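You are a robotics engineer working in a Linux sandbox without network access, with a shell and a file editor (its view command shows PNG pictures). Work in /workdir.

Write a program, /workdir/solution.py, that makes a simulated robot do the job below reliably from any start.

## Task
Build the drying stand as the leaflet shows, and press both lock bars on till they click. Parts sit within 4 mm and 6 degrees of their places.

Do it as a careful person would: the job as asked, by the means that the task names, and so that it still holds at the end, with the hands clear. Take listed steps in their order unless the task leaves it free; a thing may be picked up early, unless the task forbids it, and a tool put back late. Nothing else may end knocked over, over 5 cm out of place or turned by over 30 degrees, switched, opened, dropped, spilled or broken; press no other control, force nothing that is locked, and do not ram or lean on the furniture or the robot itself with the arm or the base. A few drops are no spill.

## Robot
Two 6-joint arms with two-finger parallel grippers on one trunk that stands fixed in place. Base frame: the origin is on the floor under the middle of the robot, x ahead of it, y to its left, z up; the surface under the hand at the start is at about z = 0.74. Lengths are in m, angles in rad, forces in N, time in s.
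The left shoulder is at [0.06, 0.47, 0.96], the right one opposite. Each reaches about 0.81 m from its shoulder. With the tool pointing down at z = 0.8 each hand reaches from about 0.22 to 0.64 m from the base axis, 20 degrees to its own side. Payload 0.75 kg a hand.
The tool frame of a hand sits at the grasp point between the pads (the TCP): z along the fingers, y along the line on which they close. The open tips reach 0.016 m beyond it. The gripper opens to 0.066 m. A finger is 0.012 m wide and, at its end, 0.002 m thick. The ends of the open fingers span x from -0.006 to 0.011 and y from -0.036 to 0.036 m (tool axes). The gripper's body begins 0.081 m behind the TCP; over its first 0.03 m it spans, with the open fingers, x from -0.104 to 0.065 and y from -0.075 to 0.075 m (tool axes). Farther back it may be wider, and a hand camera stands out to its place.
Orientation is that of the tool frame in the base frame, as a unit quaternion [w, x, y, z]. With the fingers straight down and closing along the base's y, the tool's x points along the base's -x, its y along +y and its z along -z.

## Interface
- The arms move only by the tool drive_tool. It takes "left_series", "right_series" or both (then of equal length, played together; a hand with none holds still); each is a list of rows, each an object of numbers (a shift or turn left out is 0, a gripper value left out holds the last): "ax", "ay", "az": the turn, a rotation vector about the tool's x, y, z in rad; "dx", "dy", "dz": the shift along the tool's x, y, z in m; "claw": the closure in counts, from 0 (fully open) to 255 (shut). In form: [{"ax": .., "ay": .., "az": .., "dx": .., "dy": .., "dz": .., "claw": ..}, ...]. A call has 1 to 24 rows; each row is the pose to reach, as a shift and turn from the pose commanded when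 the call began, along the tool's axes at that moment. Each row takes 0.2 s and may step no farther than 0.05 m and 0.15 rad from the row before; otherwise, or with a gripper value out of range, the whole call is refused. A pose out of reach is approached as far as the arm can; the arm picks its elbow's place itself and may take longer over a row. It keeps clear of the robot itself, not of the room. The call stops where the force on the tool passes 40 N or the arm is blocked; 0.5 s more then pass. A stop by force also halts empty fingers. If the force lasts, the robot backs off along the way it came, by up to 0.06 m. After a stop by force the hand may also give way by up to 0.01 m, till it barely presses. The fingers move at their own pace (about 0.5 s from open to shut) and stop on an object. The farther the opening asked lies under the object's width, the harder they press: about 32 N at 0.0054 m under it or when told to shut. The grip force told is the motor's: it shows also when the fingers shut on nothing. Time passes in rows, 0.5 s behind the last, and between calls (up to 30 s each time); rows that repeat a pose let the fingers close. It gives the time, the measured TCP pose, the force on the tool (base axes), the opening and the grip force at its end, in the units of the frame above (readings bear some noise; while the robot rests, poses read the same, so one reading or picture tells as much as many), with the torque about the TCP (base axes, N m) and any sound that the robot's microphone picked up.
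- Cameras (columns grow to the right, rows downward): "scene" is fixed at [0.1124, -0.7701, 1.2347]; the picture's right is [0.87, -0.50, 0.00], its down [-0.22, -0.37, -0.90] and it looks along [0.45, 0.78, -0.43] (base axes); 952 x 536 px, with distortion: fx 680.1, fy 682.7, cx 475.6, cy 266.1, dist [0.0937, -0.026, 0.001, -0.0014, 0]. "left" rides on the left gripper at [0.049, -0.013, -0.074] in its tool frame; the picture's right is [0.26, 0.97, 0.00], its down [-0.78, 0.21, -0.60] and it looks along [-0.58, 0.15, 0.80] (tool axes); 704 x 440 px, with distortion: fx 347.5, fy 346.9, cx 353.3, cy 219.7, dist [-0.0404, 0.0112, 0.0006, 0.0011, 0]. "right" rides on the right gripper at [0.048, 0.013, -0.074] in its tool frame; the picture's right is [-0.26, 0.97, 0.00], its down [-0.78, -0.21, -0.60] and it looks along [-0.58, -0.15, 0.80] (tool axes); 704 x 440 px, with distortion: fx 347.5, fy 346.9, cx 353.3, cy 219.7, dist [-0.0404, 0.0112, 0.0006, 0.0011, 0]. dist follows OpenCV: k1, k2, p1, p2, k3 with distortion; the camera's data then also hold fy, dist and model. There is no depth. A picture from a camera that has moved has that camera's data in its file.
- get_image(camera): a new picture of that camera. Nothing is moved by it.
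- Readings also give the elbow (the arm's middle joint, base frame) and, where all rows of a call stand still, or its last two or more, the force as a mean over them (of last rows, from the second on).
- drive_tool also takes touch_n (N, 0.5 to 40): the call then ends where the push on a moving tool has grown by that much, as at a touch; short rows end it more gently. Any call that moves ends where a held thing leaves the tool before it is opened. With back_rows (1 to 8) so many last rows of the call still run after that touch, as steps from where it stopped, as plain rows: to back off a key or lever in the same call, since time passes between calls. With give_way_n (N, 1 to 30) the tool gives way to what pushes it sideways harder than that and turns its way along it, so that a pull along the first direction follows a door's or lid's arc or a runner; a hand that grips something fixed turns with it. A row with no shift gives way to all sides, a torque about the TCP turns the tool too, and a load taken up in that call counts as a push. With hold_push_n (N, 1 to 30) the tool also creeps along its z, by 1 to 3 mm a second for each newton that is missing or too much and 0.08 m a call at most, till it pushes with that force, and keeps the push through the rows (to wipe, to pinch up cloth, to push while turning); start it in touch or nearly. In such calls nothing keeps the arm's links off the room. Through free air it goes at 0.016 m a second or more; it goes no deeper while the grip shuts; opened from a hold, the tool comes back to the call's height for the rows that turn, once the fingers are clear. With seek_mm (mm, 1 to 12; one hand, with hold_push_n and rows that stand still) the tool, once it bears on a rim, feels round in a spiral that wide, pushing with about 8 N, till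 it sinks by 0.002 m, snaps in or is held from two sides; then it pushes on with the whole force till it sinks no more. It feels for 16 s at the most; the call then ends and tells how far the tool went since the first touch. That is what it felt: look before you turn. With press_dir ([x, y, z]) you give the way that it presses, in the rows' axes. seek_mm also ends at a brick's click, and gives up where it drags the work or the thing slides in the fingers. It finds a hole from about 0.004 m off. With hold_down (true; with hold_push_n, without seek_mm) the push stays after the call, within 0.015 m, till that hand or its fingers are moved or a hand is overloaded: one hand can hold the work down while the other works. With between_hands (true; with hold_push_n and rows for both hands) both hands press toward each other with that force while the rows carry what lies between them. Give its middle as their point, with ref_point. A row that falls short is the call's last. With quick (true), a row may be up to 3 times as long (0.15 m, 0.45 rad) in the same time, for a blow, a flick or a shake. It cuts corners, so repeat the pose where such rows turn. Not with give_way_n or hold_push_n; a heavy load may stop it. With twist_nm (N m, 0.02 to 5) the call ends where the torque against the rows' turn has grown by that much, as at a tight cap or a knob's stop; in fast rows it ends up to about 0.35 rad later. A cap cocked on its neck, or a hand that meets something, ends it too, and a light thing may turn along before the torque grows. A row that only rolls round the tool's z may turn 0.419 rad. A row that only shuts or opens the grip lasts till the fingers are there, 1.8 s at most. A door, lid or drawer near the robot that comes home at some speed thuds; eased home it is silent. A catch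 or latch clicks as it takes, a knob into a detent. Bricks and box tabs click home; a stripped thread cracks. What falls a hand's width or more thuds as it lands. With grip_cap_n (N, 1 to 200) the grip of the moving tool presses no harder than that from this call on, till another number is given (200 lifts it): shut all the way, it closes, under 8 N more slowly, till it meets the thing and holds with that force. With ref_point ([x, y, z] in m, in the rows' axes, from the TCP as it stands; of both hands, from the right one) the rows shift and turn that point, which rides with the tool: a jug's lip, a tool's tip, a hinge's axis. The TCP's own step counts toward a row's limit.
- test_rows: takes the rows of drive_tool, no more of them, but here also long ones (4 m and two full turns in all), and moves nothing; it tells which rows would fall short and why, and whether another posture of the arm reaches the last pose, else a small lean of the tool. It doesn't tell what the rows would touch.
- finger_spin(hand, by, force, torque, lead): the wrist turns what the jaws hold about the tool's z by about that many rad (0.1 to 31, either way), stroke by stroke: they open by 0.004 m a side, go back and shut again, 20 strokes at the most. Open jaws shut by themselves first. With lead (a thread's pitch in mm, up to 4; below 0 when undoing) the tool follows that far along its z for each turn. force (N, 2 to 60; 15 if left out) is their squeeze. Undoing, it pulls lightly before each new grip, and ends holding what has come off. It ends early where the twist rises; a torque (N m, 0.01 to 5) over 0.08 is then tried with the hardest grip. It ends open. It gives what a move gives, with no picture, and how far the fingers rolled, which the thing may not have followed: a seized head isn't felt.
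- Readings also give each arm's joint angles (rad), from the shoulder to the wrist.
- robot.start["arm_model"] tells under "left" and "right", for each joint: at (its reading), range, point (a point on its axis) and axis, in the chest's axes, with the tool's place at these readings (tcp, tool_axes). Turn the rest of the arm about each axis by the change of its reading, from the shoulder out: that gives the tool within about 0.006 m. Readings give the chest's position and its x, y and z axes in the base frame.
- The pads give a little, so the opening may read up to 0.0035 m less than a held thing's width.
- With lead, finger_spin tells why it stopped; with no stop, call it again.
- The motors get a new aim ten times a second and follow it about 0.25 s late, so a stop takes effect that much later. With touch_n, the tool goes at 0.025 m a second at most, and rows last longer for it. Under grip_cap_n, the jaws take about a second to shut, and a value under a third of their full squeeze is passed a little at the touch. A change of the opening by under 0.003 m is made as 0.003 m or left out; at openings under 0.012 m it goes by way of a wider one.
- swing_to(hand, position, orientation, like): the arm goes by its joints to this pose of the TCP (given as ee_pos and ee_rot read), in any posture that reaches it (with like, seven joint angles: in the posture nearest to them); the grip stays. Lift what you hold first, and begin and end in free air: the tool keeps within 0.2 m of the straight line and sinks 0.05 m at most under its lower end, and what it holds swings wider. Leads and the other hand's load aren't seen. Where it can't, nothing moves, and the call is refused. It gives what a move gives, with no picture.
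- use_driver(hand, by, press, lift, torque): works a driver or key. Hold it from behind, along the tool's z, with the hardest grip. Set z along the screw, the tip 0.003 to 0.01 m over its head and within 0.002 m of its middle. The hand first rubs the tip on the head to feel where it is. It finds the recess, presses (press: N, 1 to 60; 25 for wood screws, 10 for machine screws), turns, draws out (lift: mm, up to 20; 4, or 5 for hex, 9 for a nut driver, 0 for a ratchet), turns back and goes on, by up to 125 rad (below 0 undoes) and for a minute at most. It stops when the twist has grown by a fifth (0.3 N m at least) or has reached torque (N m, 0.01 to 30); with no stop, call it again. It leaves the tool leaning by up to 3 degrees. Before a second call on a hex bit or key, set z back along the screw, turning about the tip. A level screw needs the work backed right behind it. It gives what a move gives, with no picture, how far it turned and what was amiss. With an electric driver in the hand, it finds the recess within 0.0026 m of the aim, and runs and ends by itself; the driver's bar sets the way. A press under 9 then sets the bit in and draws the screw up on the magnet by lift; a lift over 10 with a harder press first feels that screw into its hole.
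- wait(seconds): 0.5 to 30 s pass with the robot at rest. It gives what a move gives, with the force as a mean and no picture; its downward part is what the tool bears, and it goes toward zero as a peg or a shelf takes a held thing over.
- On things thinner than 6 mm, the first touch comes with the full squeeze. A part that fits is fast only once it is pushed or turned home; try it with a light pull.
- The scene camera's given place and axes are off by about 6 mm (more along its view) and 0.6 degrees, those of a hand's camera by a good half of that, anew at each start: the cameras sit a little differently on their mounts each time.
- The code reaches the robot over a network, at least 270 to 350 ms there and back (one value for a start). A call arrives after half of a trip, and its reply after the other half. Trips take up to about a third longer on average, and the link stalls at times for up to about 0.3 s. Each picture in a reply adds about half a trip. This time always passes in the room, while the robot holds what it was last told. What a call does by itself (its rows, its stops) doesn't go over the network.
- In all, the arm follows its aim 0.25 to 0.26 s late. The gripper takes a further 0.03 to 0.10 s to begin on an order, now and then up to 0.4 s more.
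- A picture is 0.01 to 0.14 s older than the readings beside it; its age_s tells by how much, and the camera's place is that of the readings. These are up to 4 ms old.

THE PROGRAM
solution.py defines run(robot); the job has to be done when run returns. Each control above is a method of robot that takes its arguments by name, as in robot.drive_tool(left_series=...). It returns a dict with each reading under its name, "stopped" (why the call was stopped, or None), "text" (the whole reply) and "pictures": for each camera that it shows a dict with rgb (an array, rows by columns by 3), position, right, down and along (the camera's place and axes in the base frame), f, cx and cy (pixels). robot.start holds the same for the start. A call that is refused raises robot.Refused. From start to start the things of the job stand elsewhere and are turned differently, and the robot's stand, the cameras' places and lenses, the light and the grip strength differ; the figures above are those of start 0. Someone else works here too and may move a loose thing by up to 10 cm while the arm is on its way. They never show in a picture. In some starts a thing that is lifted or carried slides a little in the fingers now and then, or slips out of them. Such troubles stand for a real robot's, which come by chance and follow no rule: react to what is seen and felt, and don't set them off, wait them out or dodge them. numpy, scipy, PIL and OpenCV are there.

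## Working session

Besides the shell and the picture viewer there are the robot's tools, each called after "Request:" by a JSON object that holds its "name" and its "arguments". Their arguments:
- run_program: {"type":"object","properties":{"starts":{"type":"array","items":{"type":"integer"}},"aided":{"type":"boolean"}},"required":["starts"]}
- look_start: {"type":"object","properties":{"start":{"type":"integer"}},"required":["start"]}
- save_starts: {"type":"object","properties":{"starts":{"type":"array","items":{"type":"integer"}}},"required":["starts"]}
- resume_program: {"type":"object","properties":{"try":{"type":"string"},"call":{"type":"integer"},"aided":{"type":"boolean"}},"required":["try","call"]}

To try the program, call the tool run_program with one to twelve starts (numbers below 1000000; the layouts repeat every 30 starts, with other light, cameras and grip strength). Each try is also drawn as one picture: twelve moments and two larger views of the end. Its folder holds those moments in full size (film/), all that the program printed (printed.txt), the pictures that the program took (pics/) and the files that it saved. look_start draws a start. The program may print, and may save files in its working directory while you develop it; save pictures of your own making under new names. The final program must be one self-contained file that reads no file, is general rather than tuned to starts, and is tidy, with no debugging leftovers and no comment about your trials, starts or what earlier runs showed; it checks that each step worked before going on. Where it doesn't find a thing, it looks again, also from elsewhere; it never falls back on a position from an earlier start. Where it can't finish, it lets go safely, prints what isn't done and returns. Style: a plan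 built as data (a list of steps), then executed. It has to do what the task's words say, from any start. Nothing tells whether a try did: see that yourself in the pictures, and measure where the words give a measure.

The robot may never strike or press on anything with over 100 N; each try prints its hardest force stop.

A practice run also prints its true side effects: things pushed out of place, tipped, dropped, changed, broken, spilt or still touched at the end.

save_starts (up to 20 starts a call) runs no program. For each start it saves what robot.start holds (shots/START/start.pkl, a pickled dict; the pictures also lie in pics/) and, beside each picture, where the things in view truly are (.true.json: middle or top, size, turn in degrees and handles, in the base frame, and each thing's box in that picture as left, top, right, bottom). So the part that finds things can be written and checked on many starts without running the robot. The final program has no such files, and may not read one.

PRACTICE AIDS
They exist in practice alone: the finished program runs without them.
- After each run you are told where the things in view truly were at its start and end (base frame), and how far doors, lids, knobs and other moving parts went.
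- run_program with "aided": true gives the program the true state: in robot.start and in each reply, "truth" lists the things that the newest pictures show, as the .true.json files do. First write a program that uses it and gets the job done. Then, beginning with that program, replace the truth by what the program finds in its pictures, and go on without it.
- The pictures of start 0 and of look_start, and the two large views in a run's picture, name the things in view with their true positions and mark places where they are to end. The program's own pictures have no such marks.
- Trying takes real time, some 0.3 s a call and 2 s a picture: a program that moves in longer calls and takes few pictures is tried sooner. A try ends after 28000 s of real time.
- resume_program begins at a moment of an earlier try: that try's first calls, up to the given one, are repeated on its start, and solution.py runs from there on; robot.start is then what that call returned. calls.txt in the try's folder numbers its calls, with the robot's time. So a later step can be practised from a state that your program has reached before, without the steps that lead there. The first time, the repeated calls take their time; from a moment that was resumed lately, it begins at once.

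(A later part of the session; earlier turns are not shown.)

```bash
cd /workdir/dev; cat src/i_plan.py; cat rec.py
```

```text
# --------------------------------------------------------------------------
# Planning: which hand takes which part how, and where the base should stand
# --------------------------------------------------------------------------

HALF_TURNS = turn("z", degrees(0, 180))
APPROACH = 70 * MM
LAST_STRETCH = 5 * MM
HOVER = 30 * MM
HEADROOM = 50 * MM
WORST_COST = 15.0
RELAY_COST = 2.5
TOW_COST = 0.9
HITCH_X = 113.3


class Grip:
    """The ways to pinch one kind of part: poses of the hand in the part's axes.

    Lengths are given in mm and angles in degrees, for the part as it lies.
    Twins are the turns that leave the part looking the same. With a roll, the
    hand comes from aside, and the pads square the part as they close.
    """

    def __init__(self, kind, width, opening, height, places, yaws, tilts, twins=HALF_TURNS, rolls=(0,)):
        self.width, self.opening, self.twins = width * MM, opening * MM, twins
        pivot = invert(LYING[kind]) @ shift(z=2 * height * MM)
        self.rolls = pivot @ shift(z=(width / 2 + 2) * MM * np.abs(np.sin(degrees(rolls)))) @ turn("x", degrees(rolls)) @ invert(pivot)
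        tips = products(shift(np.array(places) * MM, 0, height * MM), turn("z", degrees(yaws)),
                        shift(z=5 * MM * np.abs(np.sin(degrees(tilts)))) @ turn("y", degrees(tilts)))
        self.hands = invert(LYING[kind]) @ tips @ DOWN @ invert(TIP)
        self.costs = np.abs(tips[:, 0, 3] - places[0] * MM) / (100 * MM) + np.abs(rolls)[:, None, None] / 6

    def around(self, poses):
        """Poses of the hand, by pose of the part, twin and pinch."""
        return np.reshape(poses, (-1, 1, 1, 4, 4)) @ (self.twins[:, None] @ self.hands)


GRIPS = {
    "base": Grip("base", 14, 21.5, 12, [HITCH_X], [90, -90], [-35, -18, 0, 18, 35]),
    "tray": Grip("tray", 10, 26, 9, [0], [0], [-35, -25, -12, 0, 12, 25, 35]),
    "upright": Grip("upright", 44, 56, 2, [-3], [0, 180], [-35, -27, -15, 0, 15, 30, 40]),
    "rail": Grip("rail", 10, 20, 3, [0, 40, -40, 65, -65], [0], [-35, -20, 0, 20, 35],
                 products(HALF_TURNS, turn("x", degrees(0, 10, -10, 20, -20, 32, -32, 44, -44)))),
    "bar": Grip("bar", 16, 26, 2, [0, 20, -20], [0], [-38, -28, -15, 0, 15, 28, 38], rolls=(0, 12, -12, 21, -21)),
}

# How far above their seats the parts first meet the stand.
ENTRY = {"tray": RECESS_DEPTH, "upright": SLOT_DEPTH, "rail": UPRIGHT_TOP - NOTCH_Z, "bar": PEG_HEIGHT}
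# The points of each part that have to find their way in.
LEADS = {"tray": lift(rectangle(*TRAY[:2]), 0), "upright": lift(rectangle(UPRIGHT_THICK, STEM_WIDTH), 0),
         "rail": lift(rectangle(2 * SLOT_X, 0), 0), "bar": lift(rectangle(0, 64 * MM), 0)}

# A part's way in a hand to a goal, which is either the seat with that number or a spot to lay it down at.
Transfer = collections.namedtuple("Transfer", "cost arm part pinch goal seat roll", defaults=[None] * 5 + [IDENTITY])
IMPOSSIBLE = Transfer(np.inf)


def cheapest(moves):
    return min(moves, key=lambda move: move.cost, default=IMPOSSIBLE)


def awkwardness(hands):
    """What speaks against a hand's being turned like this."""
    lean = np.arccos(np.clip(-hands[..., 2, 2], -1, 1))
    return np.where(lean < 95 * DEG, 0.5 * lean ** 2 + 2 * hands[..., 2, 1] ** 2 - 0.15 * hands[..., 2, 0], np.inf)


def reach(arm, hands):
    """How hard it is for an arm to have its hand at and above these poses."""
    costs = []
    for poses in batches(hands.reshape(-1, 4, 4)):
        (joints, strain), (raised, raised_strain) = arm.solve(poses), arm.solve(shift(z=HEADROOM) @ poses)
        smooth = np.abs(raised - joints).max(-1) < 0.6
        costs.append(np.where(smooth, np.maximum(strain, 0.5 * raised_strain) + awkwardness(poses), np.inf))
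    return np.concatenate(costs).reshape(hands.shape[:-2])


def rough_reach(arm, bases, hands):
    """The same by the arm's stretch and the trunk alone, by pose of the base and pose of the hand in the base's axes."""
    shoulders, poses = apply(invert(bases), [arm.shoulder])[:, 0], hands.reshape(-1, 4, 4)
    spans = [cdist(shoulders, (poses @ shift(z=-WRIST_TO_TCP))[:, :3, 3] + rise * UP) for rise in (0, HEADROOM)]
    costs = np.maximum(stretch(spans[0]), 0.5 * stretch(spans[1])) + awkwardness(poses)
    points, (front, _, top) = apply(poses, arm.hand.shape.probes), TRUNK.shape.solids[0].max(0) + 12 * MM
    low = points[..., 2] < top - BOARD_Z
    for index in np.flatnonzero(low.any(1)):
        costs[apply(bases, points[index, low[index]])[..., 0].min(1) < front, index] = np.inf
    return costs.reshape(-1, *hands.shape[:-2])


def tow_paths():
    """Paths of the base, in its own axes, as one end is drawn along a straight line and the other trails."""
    hitch, wheelbase = HITCH_X * MM, HITCH_X * MM + BASE[0] / 2
    courses, lengths = degrees(np.arange(-180, 180, 18))[:, None], np.arange(15) * 14 * MM
    skews = 2 * np.arctan(np.tan(-courses / 2) * np.exp(-lengths / wheelbase))
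    paths = shift(hitch) @ turn("z", courses) @ shift(lengths) @ turn("z", skews) @ shift(-hitch)
    return HALF_TURNS[:, None, None] @ paths @ HALF_TURNS[:, None, None]


class Yard:
    """Where a series of tows can bring the base, past the other things on the board."""

    PATHS = tow_paths()
    CORNERS = lift(rectangle(*BASE[:2]), 0)
    OUTLINE = np.concatenate([*(along(*side, 15 * MM) for side in zip(CORNERS, np.roll(CORNERS, 1, 0))),
                              0.98 * CORNERS, lift(rectangle(BASE[0] + 12 * MM, 12 * MM), 0)])

    def __init__(self, world, others):
        self.world, grip = world, GRIPS["base"]
        self.fine, self.coarse = (world.grid(cell, (0.3, 0.33)) for cell in (3 * MM, 20 * MM))
        points = self.fine.reshape(-1, 3) + 9 * MM * UP
        gaps = [other.shape.distance(apply(invert(other.pose), points)) for other in [TRUNK, world.cradles, *others]]
        self.rooms = np.min(gaps, 0).reshape(self.fine.shape[:2])
        hitches = products(shift(*self.coarse.reshape(-1, 3).T), turn("z", degrees(np.arange(0, 180, 15))), shift(-HITCH_X * MM))
        efforts = [reach(arm, hitches[:, None] @ grip.hands).min(1) for arm in world.arms.values()]
        self.efforts = np.min(efforts, 0).reshape(*self.coarse.shape[:2], -1)

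    @staticmethod
    def cells(grid, points):
        cells = ((points - grid[0, 0])[..., :2] / (grid[1, 0, 0] - grid[0, 0, 0])).round().astype(int)
        return tuple(np.moveaxis(np.clip(cells, 0, np.array(grid.shape[:2]) - 1), -1, 0))

    def room(self, poses):
        """The gap to other things, and the overhang."""
        gaps = [self.rooms[self.cells(self.fine, apply(batch, self.OUTLINE))].min(-1) for batch in batches(poses)]
        return np.concatenate(gaps), self.world.overhang(apply(poses, self.CORNERS)).max(-1)

    def effort(self, poses, ends):
        hitches = poses[:, :3, 3] + poses[:, :3, 0] * HITCH_X * MM * (1 - 2 * ends[:, None])
        headings = (np.arctan2(poses[:, 1, 0], poses[:, 0, 0]) / (15 * DEG)).round().astype(int) % 12
        return self.efforts[(*self.cells(self.coarse, hitches), headings)]

    def tows(self, starts):
        """All tows from some poses, as columns: last pose, cost, and indices of start, end, course and length."""
        least, most = self.room(self.world.base.pose[None])
        ways, columns = np.indices((len(starts), *self.PATHS.shape[:2])).reshape(3, -1).T, []
        efforts = self.effort(starts[ways[:, 0]], ways[:, 1])
        for length in range(1, self.PATHS.shape[2]):
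            poses = starts[ways[:, 0]] @ self.PATHS[ways[:, 1], ways[:, 2], length]
            (rooms, overhangs), efforts = self.room(poses), np.maximum(efforts, self.effort(poses, ways[:, 1]))
            free = (rooms > min(6 * MM, least - 2 * MM)) & (overhangs < max(20 * MM, most + 5 * MM)) & (efforts < 6)
            ways, efforts = ways[free], efforts[free]
            columns.append((poses[free], TOW_COST + 0.3 * efforts + 0.02 * length, np.c_[ways, np.full(len(ways), length)]))
        return [np.concatenate(column) for column in zip(*columns)]

    def explore(self, starts, costs):
        """The poses that lie within a few tows of some poses, their costs, and from which of these they are reached."""
        poses, origins, fresh = starts, np.arange(len(starts)), np.arange(len(starts))
        for _ in range(3):
            reached, extra, ways = self.tows(poses[fresh])
            count, before = len(poses), fresh[ways[:, 0]]
            poses, costs, origins = np.r_[poses, reached], np.r_[costs, costs[before] + extra], np.r_[origins, origins[before]]
            order = np.argsort(costs)
            kept = order[np.unique((slot_places(poses[order]) / (20 * MM)).round() @ 100.0 ** np.arange(4), return_index=True)[1]]
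            poses, costs, origins, fresh = poses[kept], costs[kept], origins[kept], np.flatnonzero(kept >= count)
        rooms, overhangs = self.room(poses)
        return poses, costs + np.interp(rooms, [6 * MM, 30 * MM], [2.5, 0]) + np.interp(overhangs, [0, 20 * MM, 40 * MM], [0, 1, 5]), origins


def slot_places(bases):
    return apply(bases, SLOTS[:, :3, 3])[..., :2].reshape(-1, 4)


class Planner:
    """Plans for the parts as they lie or, in a rehearsal, for stand-ins of them."""

    def __init__(self, world, stand_ins=None):
        self.world, self.stand_ins = world, stand_ins
        self.arms = list(world.arms.values())

    def parts(self, *without):
        parts = self.stand_ins or [part for part in self.world.parts if part.found and not part.holder]
        return [part for part in parts if part not in without]

    def scenery(self, *without):
        world = self.world
        return [TRUNK, world.surroundings, world.board, world.cradles, *self.parts(*without)]

    def after(self, move):
        """A planner for the time after a move, and the stand-in of the part that was moved."""
        stand_in = Body(move.part.shape, move.goal, move.part.kind)
        return Planner(self.world, [*self.parts(move.part), stand_in]), stand_in

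    def viewpoint(self, arm, points, distances, elevations, bodies=(), shunned=()):
        """The cost and the joint angles of the best view of some points for a
        hand's camera, past these bodies and away from the shunned poses."""
        joints, costs = viewpoints(arm, points.mean(0), distances, elevations)
        hand, here, lens = arm.hand.pose, arm.camera.pose, self.world.lenses[arm]
        cameras = arm.poses(joints, arm.gap)[2] @ arm.camera.local
        fingers = [Body(finger.shape, hand @ shift(y=sign * WIDEST_GAP / 2)) for finger, sign in zip(arm.fingers, (1, -1))]
        seen = apply(here @ invert(cameras), points).reshape(-1, 3)
        shown = (lens.holds(lens.project(seen)[0], 25) & ~hidden(seen, here[:3, 3], fingers)).reshape(-1, len(points))
        eyes = cameras[:, :3, 3]
        costs = costs + 0.15 * np.linalg.norm(joints - arm.joints, axis=1) + 4 * np.linalg.norm(eyes - points.mean(0), axis=1)
        for camera in shunned:
            costs += np.interp(np.linalg.norm(eyes - camera[:3, 3], axis=1), [0.05, 0.15], [2, 0])
            costs += np.interp(cameras[:, :3, 0] @ camera[:3, 0], [0.3, 1], [0, 1])
        chosen = np.argsort(costs - 6 * shown.mean(1))[:800]
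        space = Space(arm, [*self.scenery(), *bodies], WIDEST_GAP)
        chosen = chosen[space.clearance(joints[chosen], 30 * MM) >= 30 * MM][:60]
        views = [(costs[index] - 6 * (shown[index] & ~hidden(points, eyes[index], space.obstacles)).mean(), joints[index])
                 for index in chosen]
        return min(views, key=lambda view: view[0], default=(np.inf, None))

    @staticmethod
    def approachable(arm, kind, hands, costs, obstacles, short=0.0, leeway=0.0, enough=40):
        """The costs, made infinite but for the cheapest poses that the open hand can get to, or that far short of.
        The leeway is taken off the margins."""
        flat, poses = costs.ravel(), hands.reshape(-1, 4, 4)
        order, free = np.argsort(flat)[:np.isfinite(flat).sum()], np.full(flat.shape, np.inf)
        space = Space(arm, obstacles, GRIPS[kind].opening)
        while len(order) and np.isfinite(free).sum() < enough:
            chosen, order = order[:150], order[150:]
            for back, margin in [(short, 0.0), (APPROACH / 2, 4 * MM), (APPROACH, 5 * MM)]:
                joints, strain = arm.solve(poses[chosen] @ shift(z=-back))
                chosen = chosen[np.isfinite(strain) & (space.clearance(joints, margin) >= margin - leeway)]
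            free[chosen] = flat[chosen]
        return free.reshape(costs.shape)

    def picks(self, arm, part):
        """The cost of picking a part up, by roll, twin and pinch."""
        grip = GRIPS[part.kind]
        hands = grip.around(part.pose @ grip.rolls)
        costs = reach(arm, hands) + grip.costs
        for miss in self.world.misses:
            costs += np.interp(np.abs(apply(hands - miss, [(0, 0, 0), (0.02, 0, -0.05)])).max((-1, -2)), [10 * MM, 40 * MM], [1, 0])
        return self.approachable(arm, part.kind, hands, costs, self.scenery(part), LAST_STRETCH)

    def places(self, arm, kind, goals, obstacles, extra=0.0):
        """The cost of putting a part down, by goal, twin and pinch."""
        hands = GRIPS[kind].around(goals)
        return self.approachable(arm, kind, hands, reach(arm, hands) + extra, obstacles)

    def transfers(self, parts, targets):
        """For each target (goals, their costs and further obstacles) the best
        way to bring one of the parts to one of its goals."""
        kind, grip, best = parts[0].kind, GRIPS[parts[0].kind], [IMPOSSIBLE] * len(targets)
        for arm in self.arms:
            picks = np.array([self.picks(arm, part) for part in parts])
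            for index, (goals, goal_costs, obstacles) in enumerate(targets):
                totals = self.places(arm, kind, goals, self.scenery(*parts) + obstacles,
                                     picks.min((0, 1, 2)) + np.reshape(goal_costs, (-1, 1, 1)))
                if totals.min(initial=np.inf) < best[index].cost:
                    goal, _, pinch = np.unravel_index(totals.argmin(), totals.shape)
                    part, roll, twin = np.unravel_index(picks[..., pinch].argmin(), picks.shape[:3])
                    hold = grip.twins[twin] @ grip.hands[pinch]
                    best[index] = Transfer(totals.min(), arm, parts[part], hold, goals[goal], roll=grip.rolls[roll])
        return best

    def spots(self, part, others, spacing, room, turns=360):
        """Poses at which a part could lie on the board with some room around it, and the room there."""
        xs, ys = (np.arange(-size / 2, size / 2, spacing) for size in BOARD[:2])
        poses = products(shift(xs), shift(y=ys), turn("z", degrees(np.arange(0, turns, 15))), LYING[part.kind])
        poses = poses[(np.abs(apply(poses, part.shape.vertices)[..., :2]) < BOARD[:2] / 2).all((1, 2))]
        poses, rooms = self.world.board.pose @ poses, np.full(len(poses), np.inf)
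        for other in [self.world.cradles, *others]:
            rooms = np.minimum(rooms, separation(part.shape, poses, other))
            poses, rooms = poses[rooms > room], rooms[rooms > room]
        return poses, rooms

    def relay(self, part, goal):
        """The best way to lay a part down where a new pinch can bring it to a goal."""
        spots, rooms = self.spots(part, self.parts(part), 25 * MM, 12 * MM, 360 if part.kind == "upright" else 180)
        if part.kind == "rail":
            spots, rooms = (array[::1 + len(array) // 100] for array in (spots, rooms))
        onward, obstacles = np.full(len(spots), np.inf), self.scenery(part)
        hands = GRIPS[part.kind].around(spots)
        for arm in self.arms:
            totals = reach(arm, hands) + self.places(arm, part.kind, goal, obstacles)[0].min(0)
            totals[totals > totals.min((1, 2), keepdims=True)] = np.inf
            onward = np.minimum(onward, self.approachable(arm, part.kind, hands, totals, obstacles, enough=600).min((1, 2)))
        costs = onward + np.interp(rooms, [12 * MM, 30 * MM], [0.6, 0]) + RELAY_COST / 2
        return self.transfers([part], [(spots[costs < np.inf], costs[costs < np.inf], [])])[0]

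    def direct(self, parts, seats, index):
        return self.transfers(parts, [(seats[[index]], 0.0, [])])[0]._replace(seat=index)

    def fill(self, parts, seats, index):
        """The best way to bring one of the parts to a seat: directly, or by laying it down first."""
        move = self.direct(parts, seats, index)
        return cheapest([move, *(self.relay(part, seats[index]) for part in parts[:2] if move.cost > RELAY_COST)])

    def next_move(self, parts, seats, seated):
        """The next move toward filling the seats with the parts, where some seats (by number) hold a part already.
        The seat that would be the hardest to fill last is taken first."""
        if parts[0].kind == "upright":
            return self.upright_moves(parts, seats, seated)[0]
        free = [index for index in range(len(seats)) if index not in seated]
        rest = [[Body(parts[0].shape, seats[other]) for other in free if other != index] for index in free]
        moves = self.transfers(parts, [(seats[[index]], 0.0, bodies) for index, bodies in zip(free * 2, [[]] * len(free) + rest)])
        choice = np.minimum([move.cost for move in moves], WORST_COST).reshape(2, -1).sum(0).argmax()
        return self.fill(parts, seats, free[choice]) if moves[choice].cost > RELAY_COST else moves[choice]._replace(seat=free[choice])

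    def upright_moves(self, parts, seats, seated):
        """The first move of the easiest way to stand the uprights up, and the cost of them all.
        An upright may stand in one slot for a while, to go on to the other from there."""
        best, bound = IMPOSSIBLE, np.inf
        for part, index in itertools.product(parts, {0, 1} - set(seated)):
            move = self.fill([part], seats, index) if bound > 1.5 * RELAY_COST else self.direct([part], seats, index)
            total = move.cost
            if total < bound and len(parts) > 1:
                planner, standing = self.after(move._replace(goal=seats[index]))
                rest = planner.upright_moves([other for other in parts if other is not part], seats, {index: standing})[1]
                total += min(rest, 2 * WORST_COST)
            if total < bound:
                best, bound = move, total
        for index, standing in seated.items():
            move = self.direct([standing], seats, 1 - index) if bound > 1.5 * RELAY_COST else IMPOSSIBLE
            if move.cost + 1 < bound:
                total = move.cost + 1 + self.after(move)[0].fill(parts, seats, index).cost
                if total < bound:
                    best, bound = move, total
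        return best, bound

    def rehearse(self, base, kind):
        """The cost of fitting the parts of one kind with the base at a pose and all earlier kinds fitted."""
        earlier = list(SEATS)[:list(SEATS).index(kind)]
        stand = [Body(SHAPES["base"], base), *(Body(SHAPES[each], base @ seat) for each in earlier for seat in SEATS[each])]
        planner = Planner(self.world, stand + [part for part in self.parts() if part.kind not in ["base", *earlier]])
        loose, seats, seated, total = [part for part in self.parts() if part.kind == kind], base @ SEATS[kind], {}, 0.0
        if kind == "upright" and loose:
            return min(planner.upright_moves(loose, seats, seated)[1], 4 * WORST_COST)
        for _ in range(2 * len(loose)):
            move = planner.next_move(loose, seats, seated) if loose else IMPOSSIBLE
            if move.cost == np.inf:
                break
            planner, stand_in = planner.after(move)
            total += move.cost
            loose.remove(move.part)
            if move.seat is None:
                loose.insert(0, stand_in)
            else:
                seated[move.seat] = stand_in
        return total + 2 * WORST_COST * len(loose)

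    def estimate(self, bases, kind):
        """The same by reach alone, for many poses of the base."""
        parts, grip = [part.pose for part in self.parts() if part.kind == kind], GRIPS[kind]
        if not parts:
            return np.zeros(len(bases))
        picks = np.array([reach(arm, grip.around(parts)).min(1) + grip.costs[0] for arm in self.arms])[:, :, None, None]
        totals, orders = [], list(itertools.permutations(range(len(SEATS[kind])), len(parts)))
        for batch in batches(bases, 300):
            places = np.array([rough_reach(arm, batch, grip.around(SEATS[kind])).min(2) for arm in self.arms])[:, None]
            direct = (picks + places).min((0, -1))
            passed_on = np.minimum(direct.min(-1, keepdims=True), 3 * RELAY_COST) if kind == "upright" else RELAY_COST
            table = np.minimum(direct, (np.minimum(picks.min(-1), passed_on) + places.min(-1)).min(0) + RELAY_COST)
            totals.append(np.min([table[range(len(parts)), :, order].sum(0) for order in orders], 0))
        return np.minimum(np.concatenate(totals), 2 * WORST_COST * len(parts))

    def tow(self, end, course, length, fitted):
        """The best hold for a tow, with the base's path as the move's goal."""
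        base, grip = self.world.base, GRIPS["base"]
        path, pinches = base.pose @ Yard.PATHS[end, course, :length + 1], grip.twins[end] @ grip.hands
        moves = [Transfer(cost, arm, base, pinch, path)
                 for arm in self.arms for cost, pinch in zip(reach(arm, path[:, None] @ pinches).max(0), pinches) if cost < np.inf]
        for move in sorted(moves, key=lambda move: move.cost):
            joints = move.arm.solve(path @ move.pinch)[0]
            if np.abs(np.diff(joints, axis=0)).max() < 1 and Space(move.arm, self.scenery(*fitted), grip.opening).allows(joints, 2 * MM):
                return move
        return IMPOSSIBLE

    def base_move(self, kinds, intended=None):
        """The first of some tows that make fitting these kinds of parts easier by more than they cost,
        and the pose that they lead to. A pose that was intended before is favoured."""
        base, best = self.world.base, (None, None)
        fitted = [part for part in self.parts() if base in (part, part.parent)]
        bound = sum(self.rehearse(base.pose, kind) for kind in kinds) - 2.0
        if bound < TOW_COST:
            return best
        yard = Yard(self.world, self.parts(*fitted))
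        firsts, costs, ways = yard.tows(base.pose[None])
        moves = [self.tow(*way[1:], fitted) for way in ways]
        possible = [index for index, move in enumerate(moves) if move.cost < np.inf]
        if not possible:
            return best
        spots, costs, origins = yard.explore(firsts[possible], costs[possible])
        estimates = {kind: self.estimate(spots, kind) for kind in kinds}
        hopes, places = sum(estimates.values()) + costs, slot_places(spots)
        for tried in range(40):
            favoured = intended is not None and tried < 2
            index = (hopes + np.abs(places - slot_places(intended)).max(1) / (8 * MM) if favoured else hopes).argmin()
            if hopes.min() + 0.3 * tried >= bound:
                break
            total = hopes[index] - 1.5 * favoured
            for kind in sorted(kinds, key=["tray", "bar", "upright", "rail"].index):
                if total < bound:
                    total += self.rehearse(spots[index], kind) - estimates[kind][index]
            if total < bound:
                best, bound = (moves[possible[origins[index]]]._replace(cost=total), spots[index]), total
            letdown = np.clip(total - hopes[index], 0, 10)
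            hopes += np.interp(np.abs(places - places[index]).max(1), [25 * MM, 70 * MM], [0.3 * letdown, 0], left=np.inf)
        return best




# ---- development recorder
import pickle as _pickle, traceback as _tb, time as _time
def support(S,p):
    e=Evidence(S,p); return e.share,e.count
def _frames(W):
    F=[W.board,*W.parts]
    for a in W.arms.values(): F+=[a.root,a.linkage,a.flange,a.hand,a.camera,*a.fingers,*a.links]
    return F
def snap(W):
    F=_frames(W)
    return dict(state=W.belief.state,fr=[(f.nominal.copy(),F.index(f.parent) if f.parent else None) for f in F],
        th=[(t.found,t.holder and t.holder.name,t.dropped) for t in [W.board,*W.parts]],arms={n:(a.joints.copy(),a.gap,W.greys.get(a)) for n,a in W.arms.items()})
def restore(W,s):
    F=_frames(W); W.belief.state=s['state']
    for f,(n,p) in zip(F,s['fr']): f.nominal=n.copy(); f.parent=None if p is None else F[p]
    for t,(f,h,c) in zip([W.board,*W.parts],s['th']): t.found=f; t.holder=W.arms[h] if h else None; t.dropped=c
    for n,(q,g,gr) in s['arms'].items():
        a=W.arms[n]; a.linkage.read(q); a.set_gap(g)
        if gr is not None: W.greys[a]=gr
    return W
class Rec:
    def __init__(s,robot):
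        s._r=robot; s.start=robot.start; s.Refused=robot.Refused; s.log=[('start',{},s._small(robot.start))]; s.looks=[]; s.ev=[]; s.clock=0
    def _small(s,r):
        r=dict(r)
        if r.get('pictures'): r['pictures']={k:dict(p,rgb=cv2.imencode('.jpg',p['rgb'][...,::-1],[cv2.IMWRITE_JPEG_QUALITY,95,cv2.IMWRITE_JPEG_SAMPLING_FACTOR,0x111111])[1]) for k,p in r['pictures'].items()}
        return r
    def note(s,t): s.ev.append('c%d L%d t%.0f %s'%(len(s.log)-1,len(s.looks),s.clock,t))
    def __getattr__(s,n):
        def f(**kw):
            try: r=getattr(s._r,n)(**kw)
            except s.Refused as e: s.log.append((n,kw,str(e))); s.note('REFUSED %s %s'%(n,str(e)[:200])); raise
            s.log.append((n,kw,s._small(r))); s.clock=r.get('clock',s.clock)
            if r.get('stopped'): s.note('STOP '+r['stopped'][:200])
            if r.get('heard'): s.note('SOUND %s'%r['heard'])
            return r
        return f
    def save(s,**kw):
        _pickle.dump(dict(log=s.log,looks=s.looks,**kw),open('log.pkl','wb')); open('events.txt','w').write('\n'.join(s.ev)+'\n')
def _d(x):
    if isinstance(x,ArmModel): return x.name
    if isinstance(x,Transfer):
        H=x.part.pose@x.pinch
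        return '%s %s#%d cost %.1f lean %.0f roll %.0f'%(x.arm.name,x.part.kind,x.part.block.start//6-11,x.cost,np.degrees(np.arcsin(H[2,0])),np.degrees(np.arcsin(H[2,1])))
    if isinstance(x,Thing): return x.kind
    if isinstance(x,np.ndarray): return str(x[:3,3].round(3)) if x.shape==(4,4) else ''
    return str(x)[:30] if isinstance(x,(str,int,float)) else ''
_R=[None]
def _wrap(cls,name):
    f=getattr(cls,name)
    def g(self,*a,**k):
        _R[0].note(name+' '+' '.join(map(_d,a)))
        try: return f(self,*a,**k)
        except Trouble as t:
            if not hasattr(t,'told'): t.told=1; _R[0].note('TROUBLE %s'%t)
            raise
    setattr(cls,name,g)
for _n in 'calibrate examine tap tow slide set_down grasp lay_down insert press open_fingers back_off watch arrange fit lock inspect nudge tumble'.split():
    if hasattr(Job,_n): _wrap(Job,_n)
def rel(W,p):
    O=min((invert(W.base.pose@s)@p.pose for s in SEATS[p.kind]),key=lambda O:np.linalg.norm(O[:3,3]))
    if O[0,0]<0: O=O@turn('z',np.pi)
    t=to_twist(O); return '%s[%.1f %.1f %.1f|%.1f %.1f %.1f]'%(p.kind[:3],*t[:3]*1e3,*np.degrees(t[3:]))
_look=Hands.look
def _lk(self,*arms,**kw):
    R=_R[0]; W=self.world; before=snap(W); c=len(R.log); t0=_time.process_time()
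    P,S=_look(self,*arms,**kw)
    R.note('  look %s %.1fs '%('+'.join(a.name[0] for a in arms),_time.process_time()-t0)+' '.join('%s%d:%.2f/%d'%(p.kind[:3],i,*support(S,p)) for i,p in enumerate(W.parts) if support(S,p)[1] and (p.holder or support(S,p)[0]<0.55))
           +' '+' '.join(rel(W,p) for p in W.parts if p.holder and p.kind!='base')+''.join(' LOST:'+p.kind for p in W.lost('board',*KIT))[:60])
    R.looks.append(dict(call=c,arms=[a.name for a in arms],before=before,after=snap(W)))
    return P,S
Hands.look=_lk
_det=World.detect
def _dt(W,p,*a):
    lost=W.lost('board',*KIT); _det(W,p,*a); n=[t for t in lost if t.found]
    if n: _R[0].note('  FOUND '+' '.join(t.kind+(str((1e3*(invert(W.board.pose)@t.pose)[:3,3]).round()) if len(n)<3 else '') for t in n))
World.detect=_dt
_gl=Hands.glide
def _g(self,arm,pose,**k):
    try: _gl(self,arm,pose,**k)
    finally:
        p=self.held(arm); _R[0].note('    glide err %s F %s gap %.1f %s'%(((arm.hand.pose-pose)[:3,3]*1e3).round(1),self.rig.force(arm).round(),arm.gap*1e3,rel(self.world,p) if p and p.kind!='base' else ''))
Hands.glide=_g
_init=Job.__init__
def _i(self,robot): robot.job=self; _init(self,robot)
Job.__init__=_i
_run=run
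def run(robot):
    R=_R[0]=Rec(robot)
    try: _run(R)
    except Exception: R.note(_tb.format_exc()); print(_tb.format_exc()[-600:])
    finally:
        W=R.job.world; R.note('END '+' '.join(rel(W,p) for p in W.parts[1:] if p.parent is W.base)); R.save(end=snap(W)); print(' '*2500)
```

```bash
cd /workdir/dev; cat evs.sh; cat hist.py; cat v.py; grep -n ' L6[5-9] \| L7[0-9] \| L8[0-9] ' ../runs/020_start138/events.txt | cut -c1-200 | tail -50; cat ../runs/020_start138/printed.txt | cut -c1-150 | uniq -c | head
```

```text
ev () 
{ 
    awk -v a=$2 -v b=$3 '{c=substr($1,2)+0} c>=a&&c<=b' $1/events.txt | cut -c1-${4:-190}
}
"hist.py RUN part L0 L1: offset of a part from its seat by look"
from v import *
run,i,a,b=sys.argv[1],*map(int,sys.argv[2:5]); d=load(run.replace('_','_start'))
for L,l in list(enumerate(d['looks']))[a:b]:
    W=restore(World(),l['after']); p=W.parts[i]
    print('L%d'%L,''.join(x[0] for x in l['arms']),rel(W,p) if i else '','H' if p.holder else '','' if p.found else 'LOST','base',xyy(W.base.pose),'z%.4f'%W.base.pose[2,3],'sd',(np.sqrt(np.diag(p.doubt(W.base)))[:3]*1e3).round(1))
"v.py RUN look-indices... [r = recompute absorb, d = also detect]"
from lib import *
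_s=open('/workdir/dev/rec.py').read(); exec(_s[:_s.index('class Rec')]); exec(_s[_s.index('def rel('):_s.index('_look=Hands')])
def at(d,k,when='before'):
    L=d['looks'][k]; W=restore(World(),L[when]); P=[]; tp=[]
    for i,n in enumerate(L['arms']):
        r=d['log'][L['call']+i][2]; a=W.arms[n]
        if when=='before': a.hand.loosen(spread(0.1,0.06))
        P.append(W.develop(a,r['pictures'][n])); tp+=r.get('truth',[])
    return W,P,tp
def over(W,P,scale=1):
    S=W.sight(P,W.known())
    for x in S: x.match(1.2)
    return [drawS(p,S,scale) for p in P]
if __name__=='__main__':
    ims=[]; A=sys.argv[1:]
    for a in A:
        if '_' in a: d=load(a.replace('_','_start'))
        if not a.isdigit(): continue
        W,P,tp=at(d,int(a),'before' if 'r' in A or 'd' in A else 'after')
        if 'r' in A or 'd' in A: W.absorb(P)
        if 'd' in A: W.detect(P[0])
        ims+=[bright(p.rgb,g=0.8) for p in P] if 'raw' in A else over(W,P)
    mont(ims,'m0.png',3 if len(ims)>4 else 2,0.85 if len(ims)>4 else 1)
227:c319 L65 t708 grasp right bar#5 cost 0.4 lean -15 roll 0
228:c323 L65 t724   look r 0.3s  
229:c324 L66 t727     glide err [-1.1 -1.2 -0.1] F [ 1.  2. -2.] gap 25.9 
230:c325 L66 t727   look r 0.2s  
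231:c326 L67 t730     glide err [-0.2 -0.5  0.5] F [ 1.  1. -2.] gap 25.9 
232:c327 L67 t732     glide err [ 0.2 -2.  -0.3] F [ 4. 10. -1.] gap 20.0 
233:c328 L67 t733     glide err [-0.1 -1.4 -0.2] F [ 2.  3. -2.] gap 20.0 
234:c330 L67 t736     glide err [-0.5 -1.  -0.9] F [ 4. 10. -4.] gap 14.8 bar[-21.2 214.4 -150.1|0.2 -0.3 9.6]
235:c331 L67 t739     glide err [-1.   0.2 -0.1] F [ 0.  5. -2.] gap 14.8 bar[-22.6 227.7 -101.0|0.1 -0.3 9.7]
236:c331 L67 t739 insert right [-0.1    0.     0.164]
237:c332 L67 t743 watch left  
238:c335 L67 t749   look r+l 0.6s bar5:0.81/193 bar[-2.3 -1.0 38.1|0.2 0.1 -0.1]
239:c336 L68 t752     glide err [-0.7 -1.6 -1.6] F [-0. -0. -3.] gap 14.8 bar[-1.8 0.5 13.4|0.4 0.2 -0.2]
240:c338 L68 t752   look r+l 0.9s bar5:0.80/188 bar[-2.3 0.3 13.3|0.4 0.4 -0.1]
241:c339 L69 t756     glide err [-1.1 -1.3 -1.3] F [-2. -1. -2.] gap 14.8 bar[-1.5 0.9 8.2|0.1 0.2 0.0]
242:c340 L69 t758     glide err [-0.2  0.  -0.5] F [ 4.  3. -1.] gap 14.8 bar[0.0 0.2 9.0|0.1 -0.0 -0.0]
243:c341 L69 t759     glide err [-0.1 -0.6 -0.3] F [ 1.  1. -2.] gap 14.8 bar[-0.6 0.1 0.7|0.2 0.0 0.2]
244:c343 L69 t759   look r+l 1.3s bar5:0.82/187 bar[-0.8 -0.5 0.1|0.2 0.2 0.2]
245:c344 L70 t763     glide err [ 0.1 -1.2 -0.2] F [1. 1. 5.] gap 14.8 bar[-1.2 -0.3 -0.2|0.1 0.1 0.1]
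246:c344 L70 t763 press right
247:c345 L70 t764 SOUND snap
248:c345 L70 t764 open_fingers right 0.026000000000000002
249:c347 L70 t768 back_off right
250:c348 L70 t770     glide err [-1.2 -1.1  1.1] F [ 1.  1. -1.] gap 25.9 
251:c350 L70 t770   look r+l 0.6s  
252:c350 L71 t770 inspect 
253:c350 L71 t770 examine 2
254:c353 L71 t779   look l 0.4s  
255:c356 L72 t790   look r 0.7s upr2:0.53/67 
256:c357 L73 t795 END tra[-1.3 2.0 -8.9|5.7 5.2 -1.3] upr[-0.1 0.1 -0.2|0.2 -0.0 -0.4] upr[-1.1 1.0 -0.5|0.3 -0.1 -0.2] bar[0.1 -0.6 -0.2|0.1 -0.2 -0.4] bar[-1.1 -0.1 -0.9|0.3 1.1 -0.1] rai[0.7 -0.5 -
      8 lay the tray into the base: no hand can bring the tray to its place
      1 Not done: lay the tray into the base
      1                                                                                                                                                       
```

```bash
cd /workdir/dev; python hist.py 020_138 1 60 73; python v.py 020_138 68 71 72
```

```text
L60 l tra[0.7 -0.5 -0.2|-0.0 -0.0 0.3]   base (0.526 -0.100 81) z0.7465 sd [0.1 0.  0.1]
L61 lr tra[0.7 -0.5 -0.2|-0.0 -0.0 0.3]   base (0.526 -0.100 81) z0.7465 sd [0.1 0.  0.1]
L62 lr tra[0.7 -0.5 -0.2|-0.0 -0.0 0.3]   base (0.526 -0.100 81) z0.7465 sd [0.1 0.  0.1]
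L63 lr tra[0.7 -0.5 -0.2|-0.0 -0.0 0.3]   base (0.526 -0.100 81) z0.7465 sd [0.1 0.  0.1]
L64 lr tra[0.7 -0.5 -0.2|-0.0 -0.0 0.3]   base (0.526 -0.100 80) z0.7465 sd [0.1 0.  0.1]
L65 r tra[0.7 -0.5 -0.2|-0.0 -0.0 0.3]   base (0.526 -0.100 80) z0.7465 sd [0.1 0.  0.1]
L66 r tra[0.7 -0.5 -0.2|-0.0 -0.0 0.3]   base (0.526 -0.100 80) z0.7465 sd [0.1 0.  0.1]
L67 rl tra[0.6 -0.5 -0.3|-0.0 -0.0 0.3]   base (0.526 -0.100 81) z0.7465 sd [0.1 0.  0.1]
L68 rl tra[0.4 17.9 -6.2|2.3 3.0 -1.5]   base (0.526 -0.100 81) z0.7465 sd [0.6 1.5 2.9]
L69 rl tra[-0.2 9.2 -5.5|2.6 2.9 -1.4]   base (0.526 -0.100 81) z0.7465 sd [0.8 3.1 5.5]
L70 rl tra[0.0 9.0 -5.7|2.8 2.9 -1.4]   base (0.526 -0.100 81) z0.7465 sd [0.8 3.1 5.5]
L71 l tra[-0.7 2.4 -9.3|7.3 6.9 -3.2]   base (0.526 -0.100 81) z0.7465 sd [0.9 0.9 1.9]
L72 r tra[-1.3 2.0 -8.9|5.7 5.2 -1.3]   base (0.526 -0.100 81) z0.7465 sd [0.6 0.8 1.8]
```

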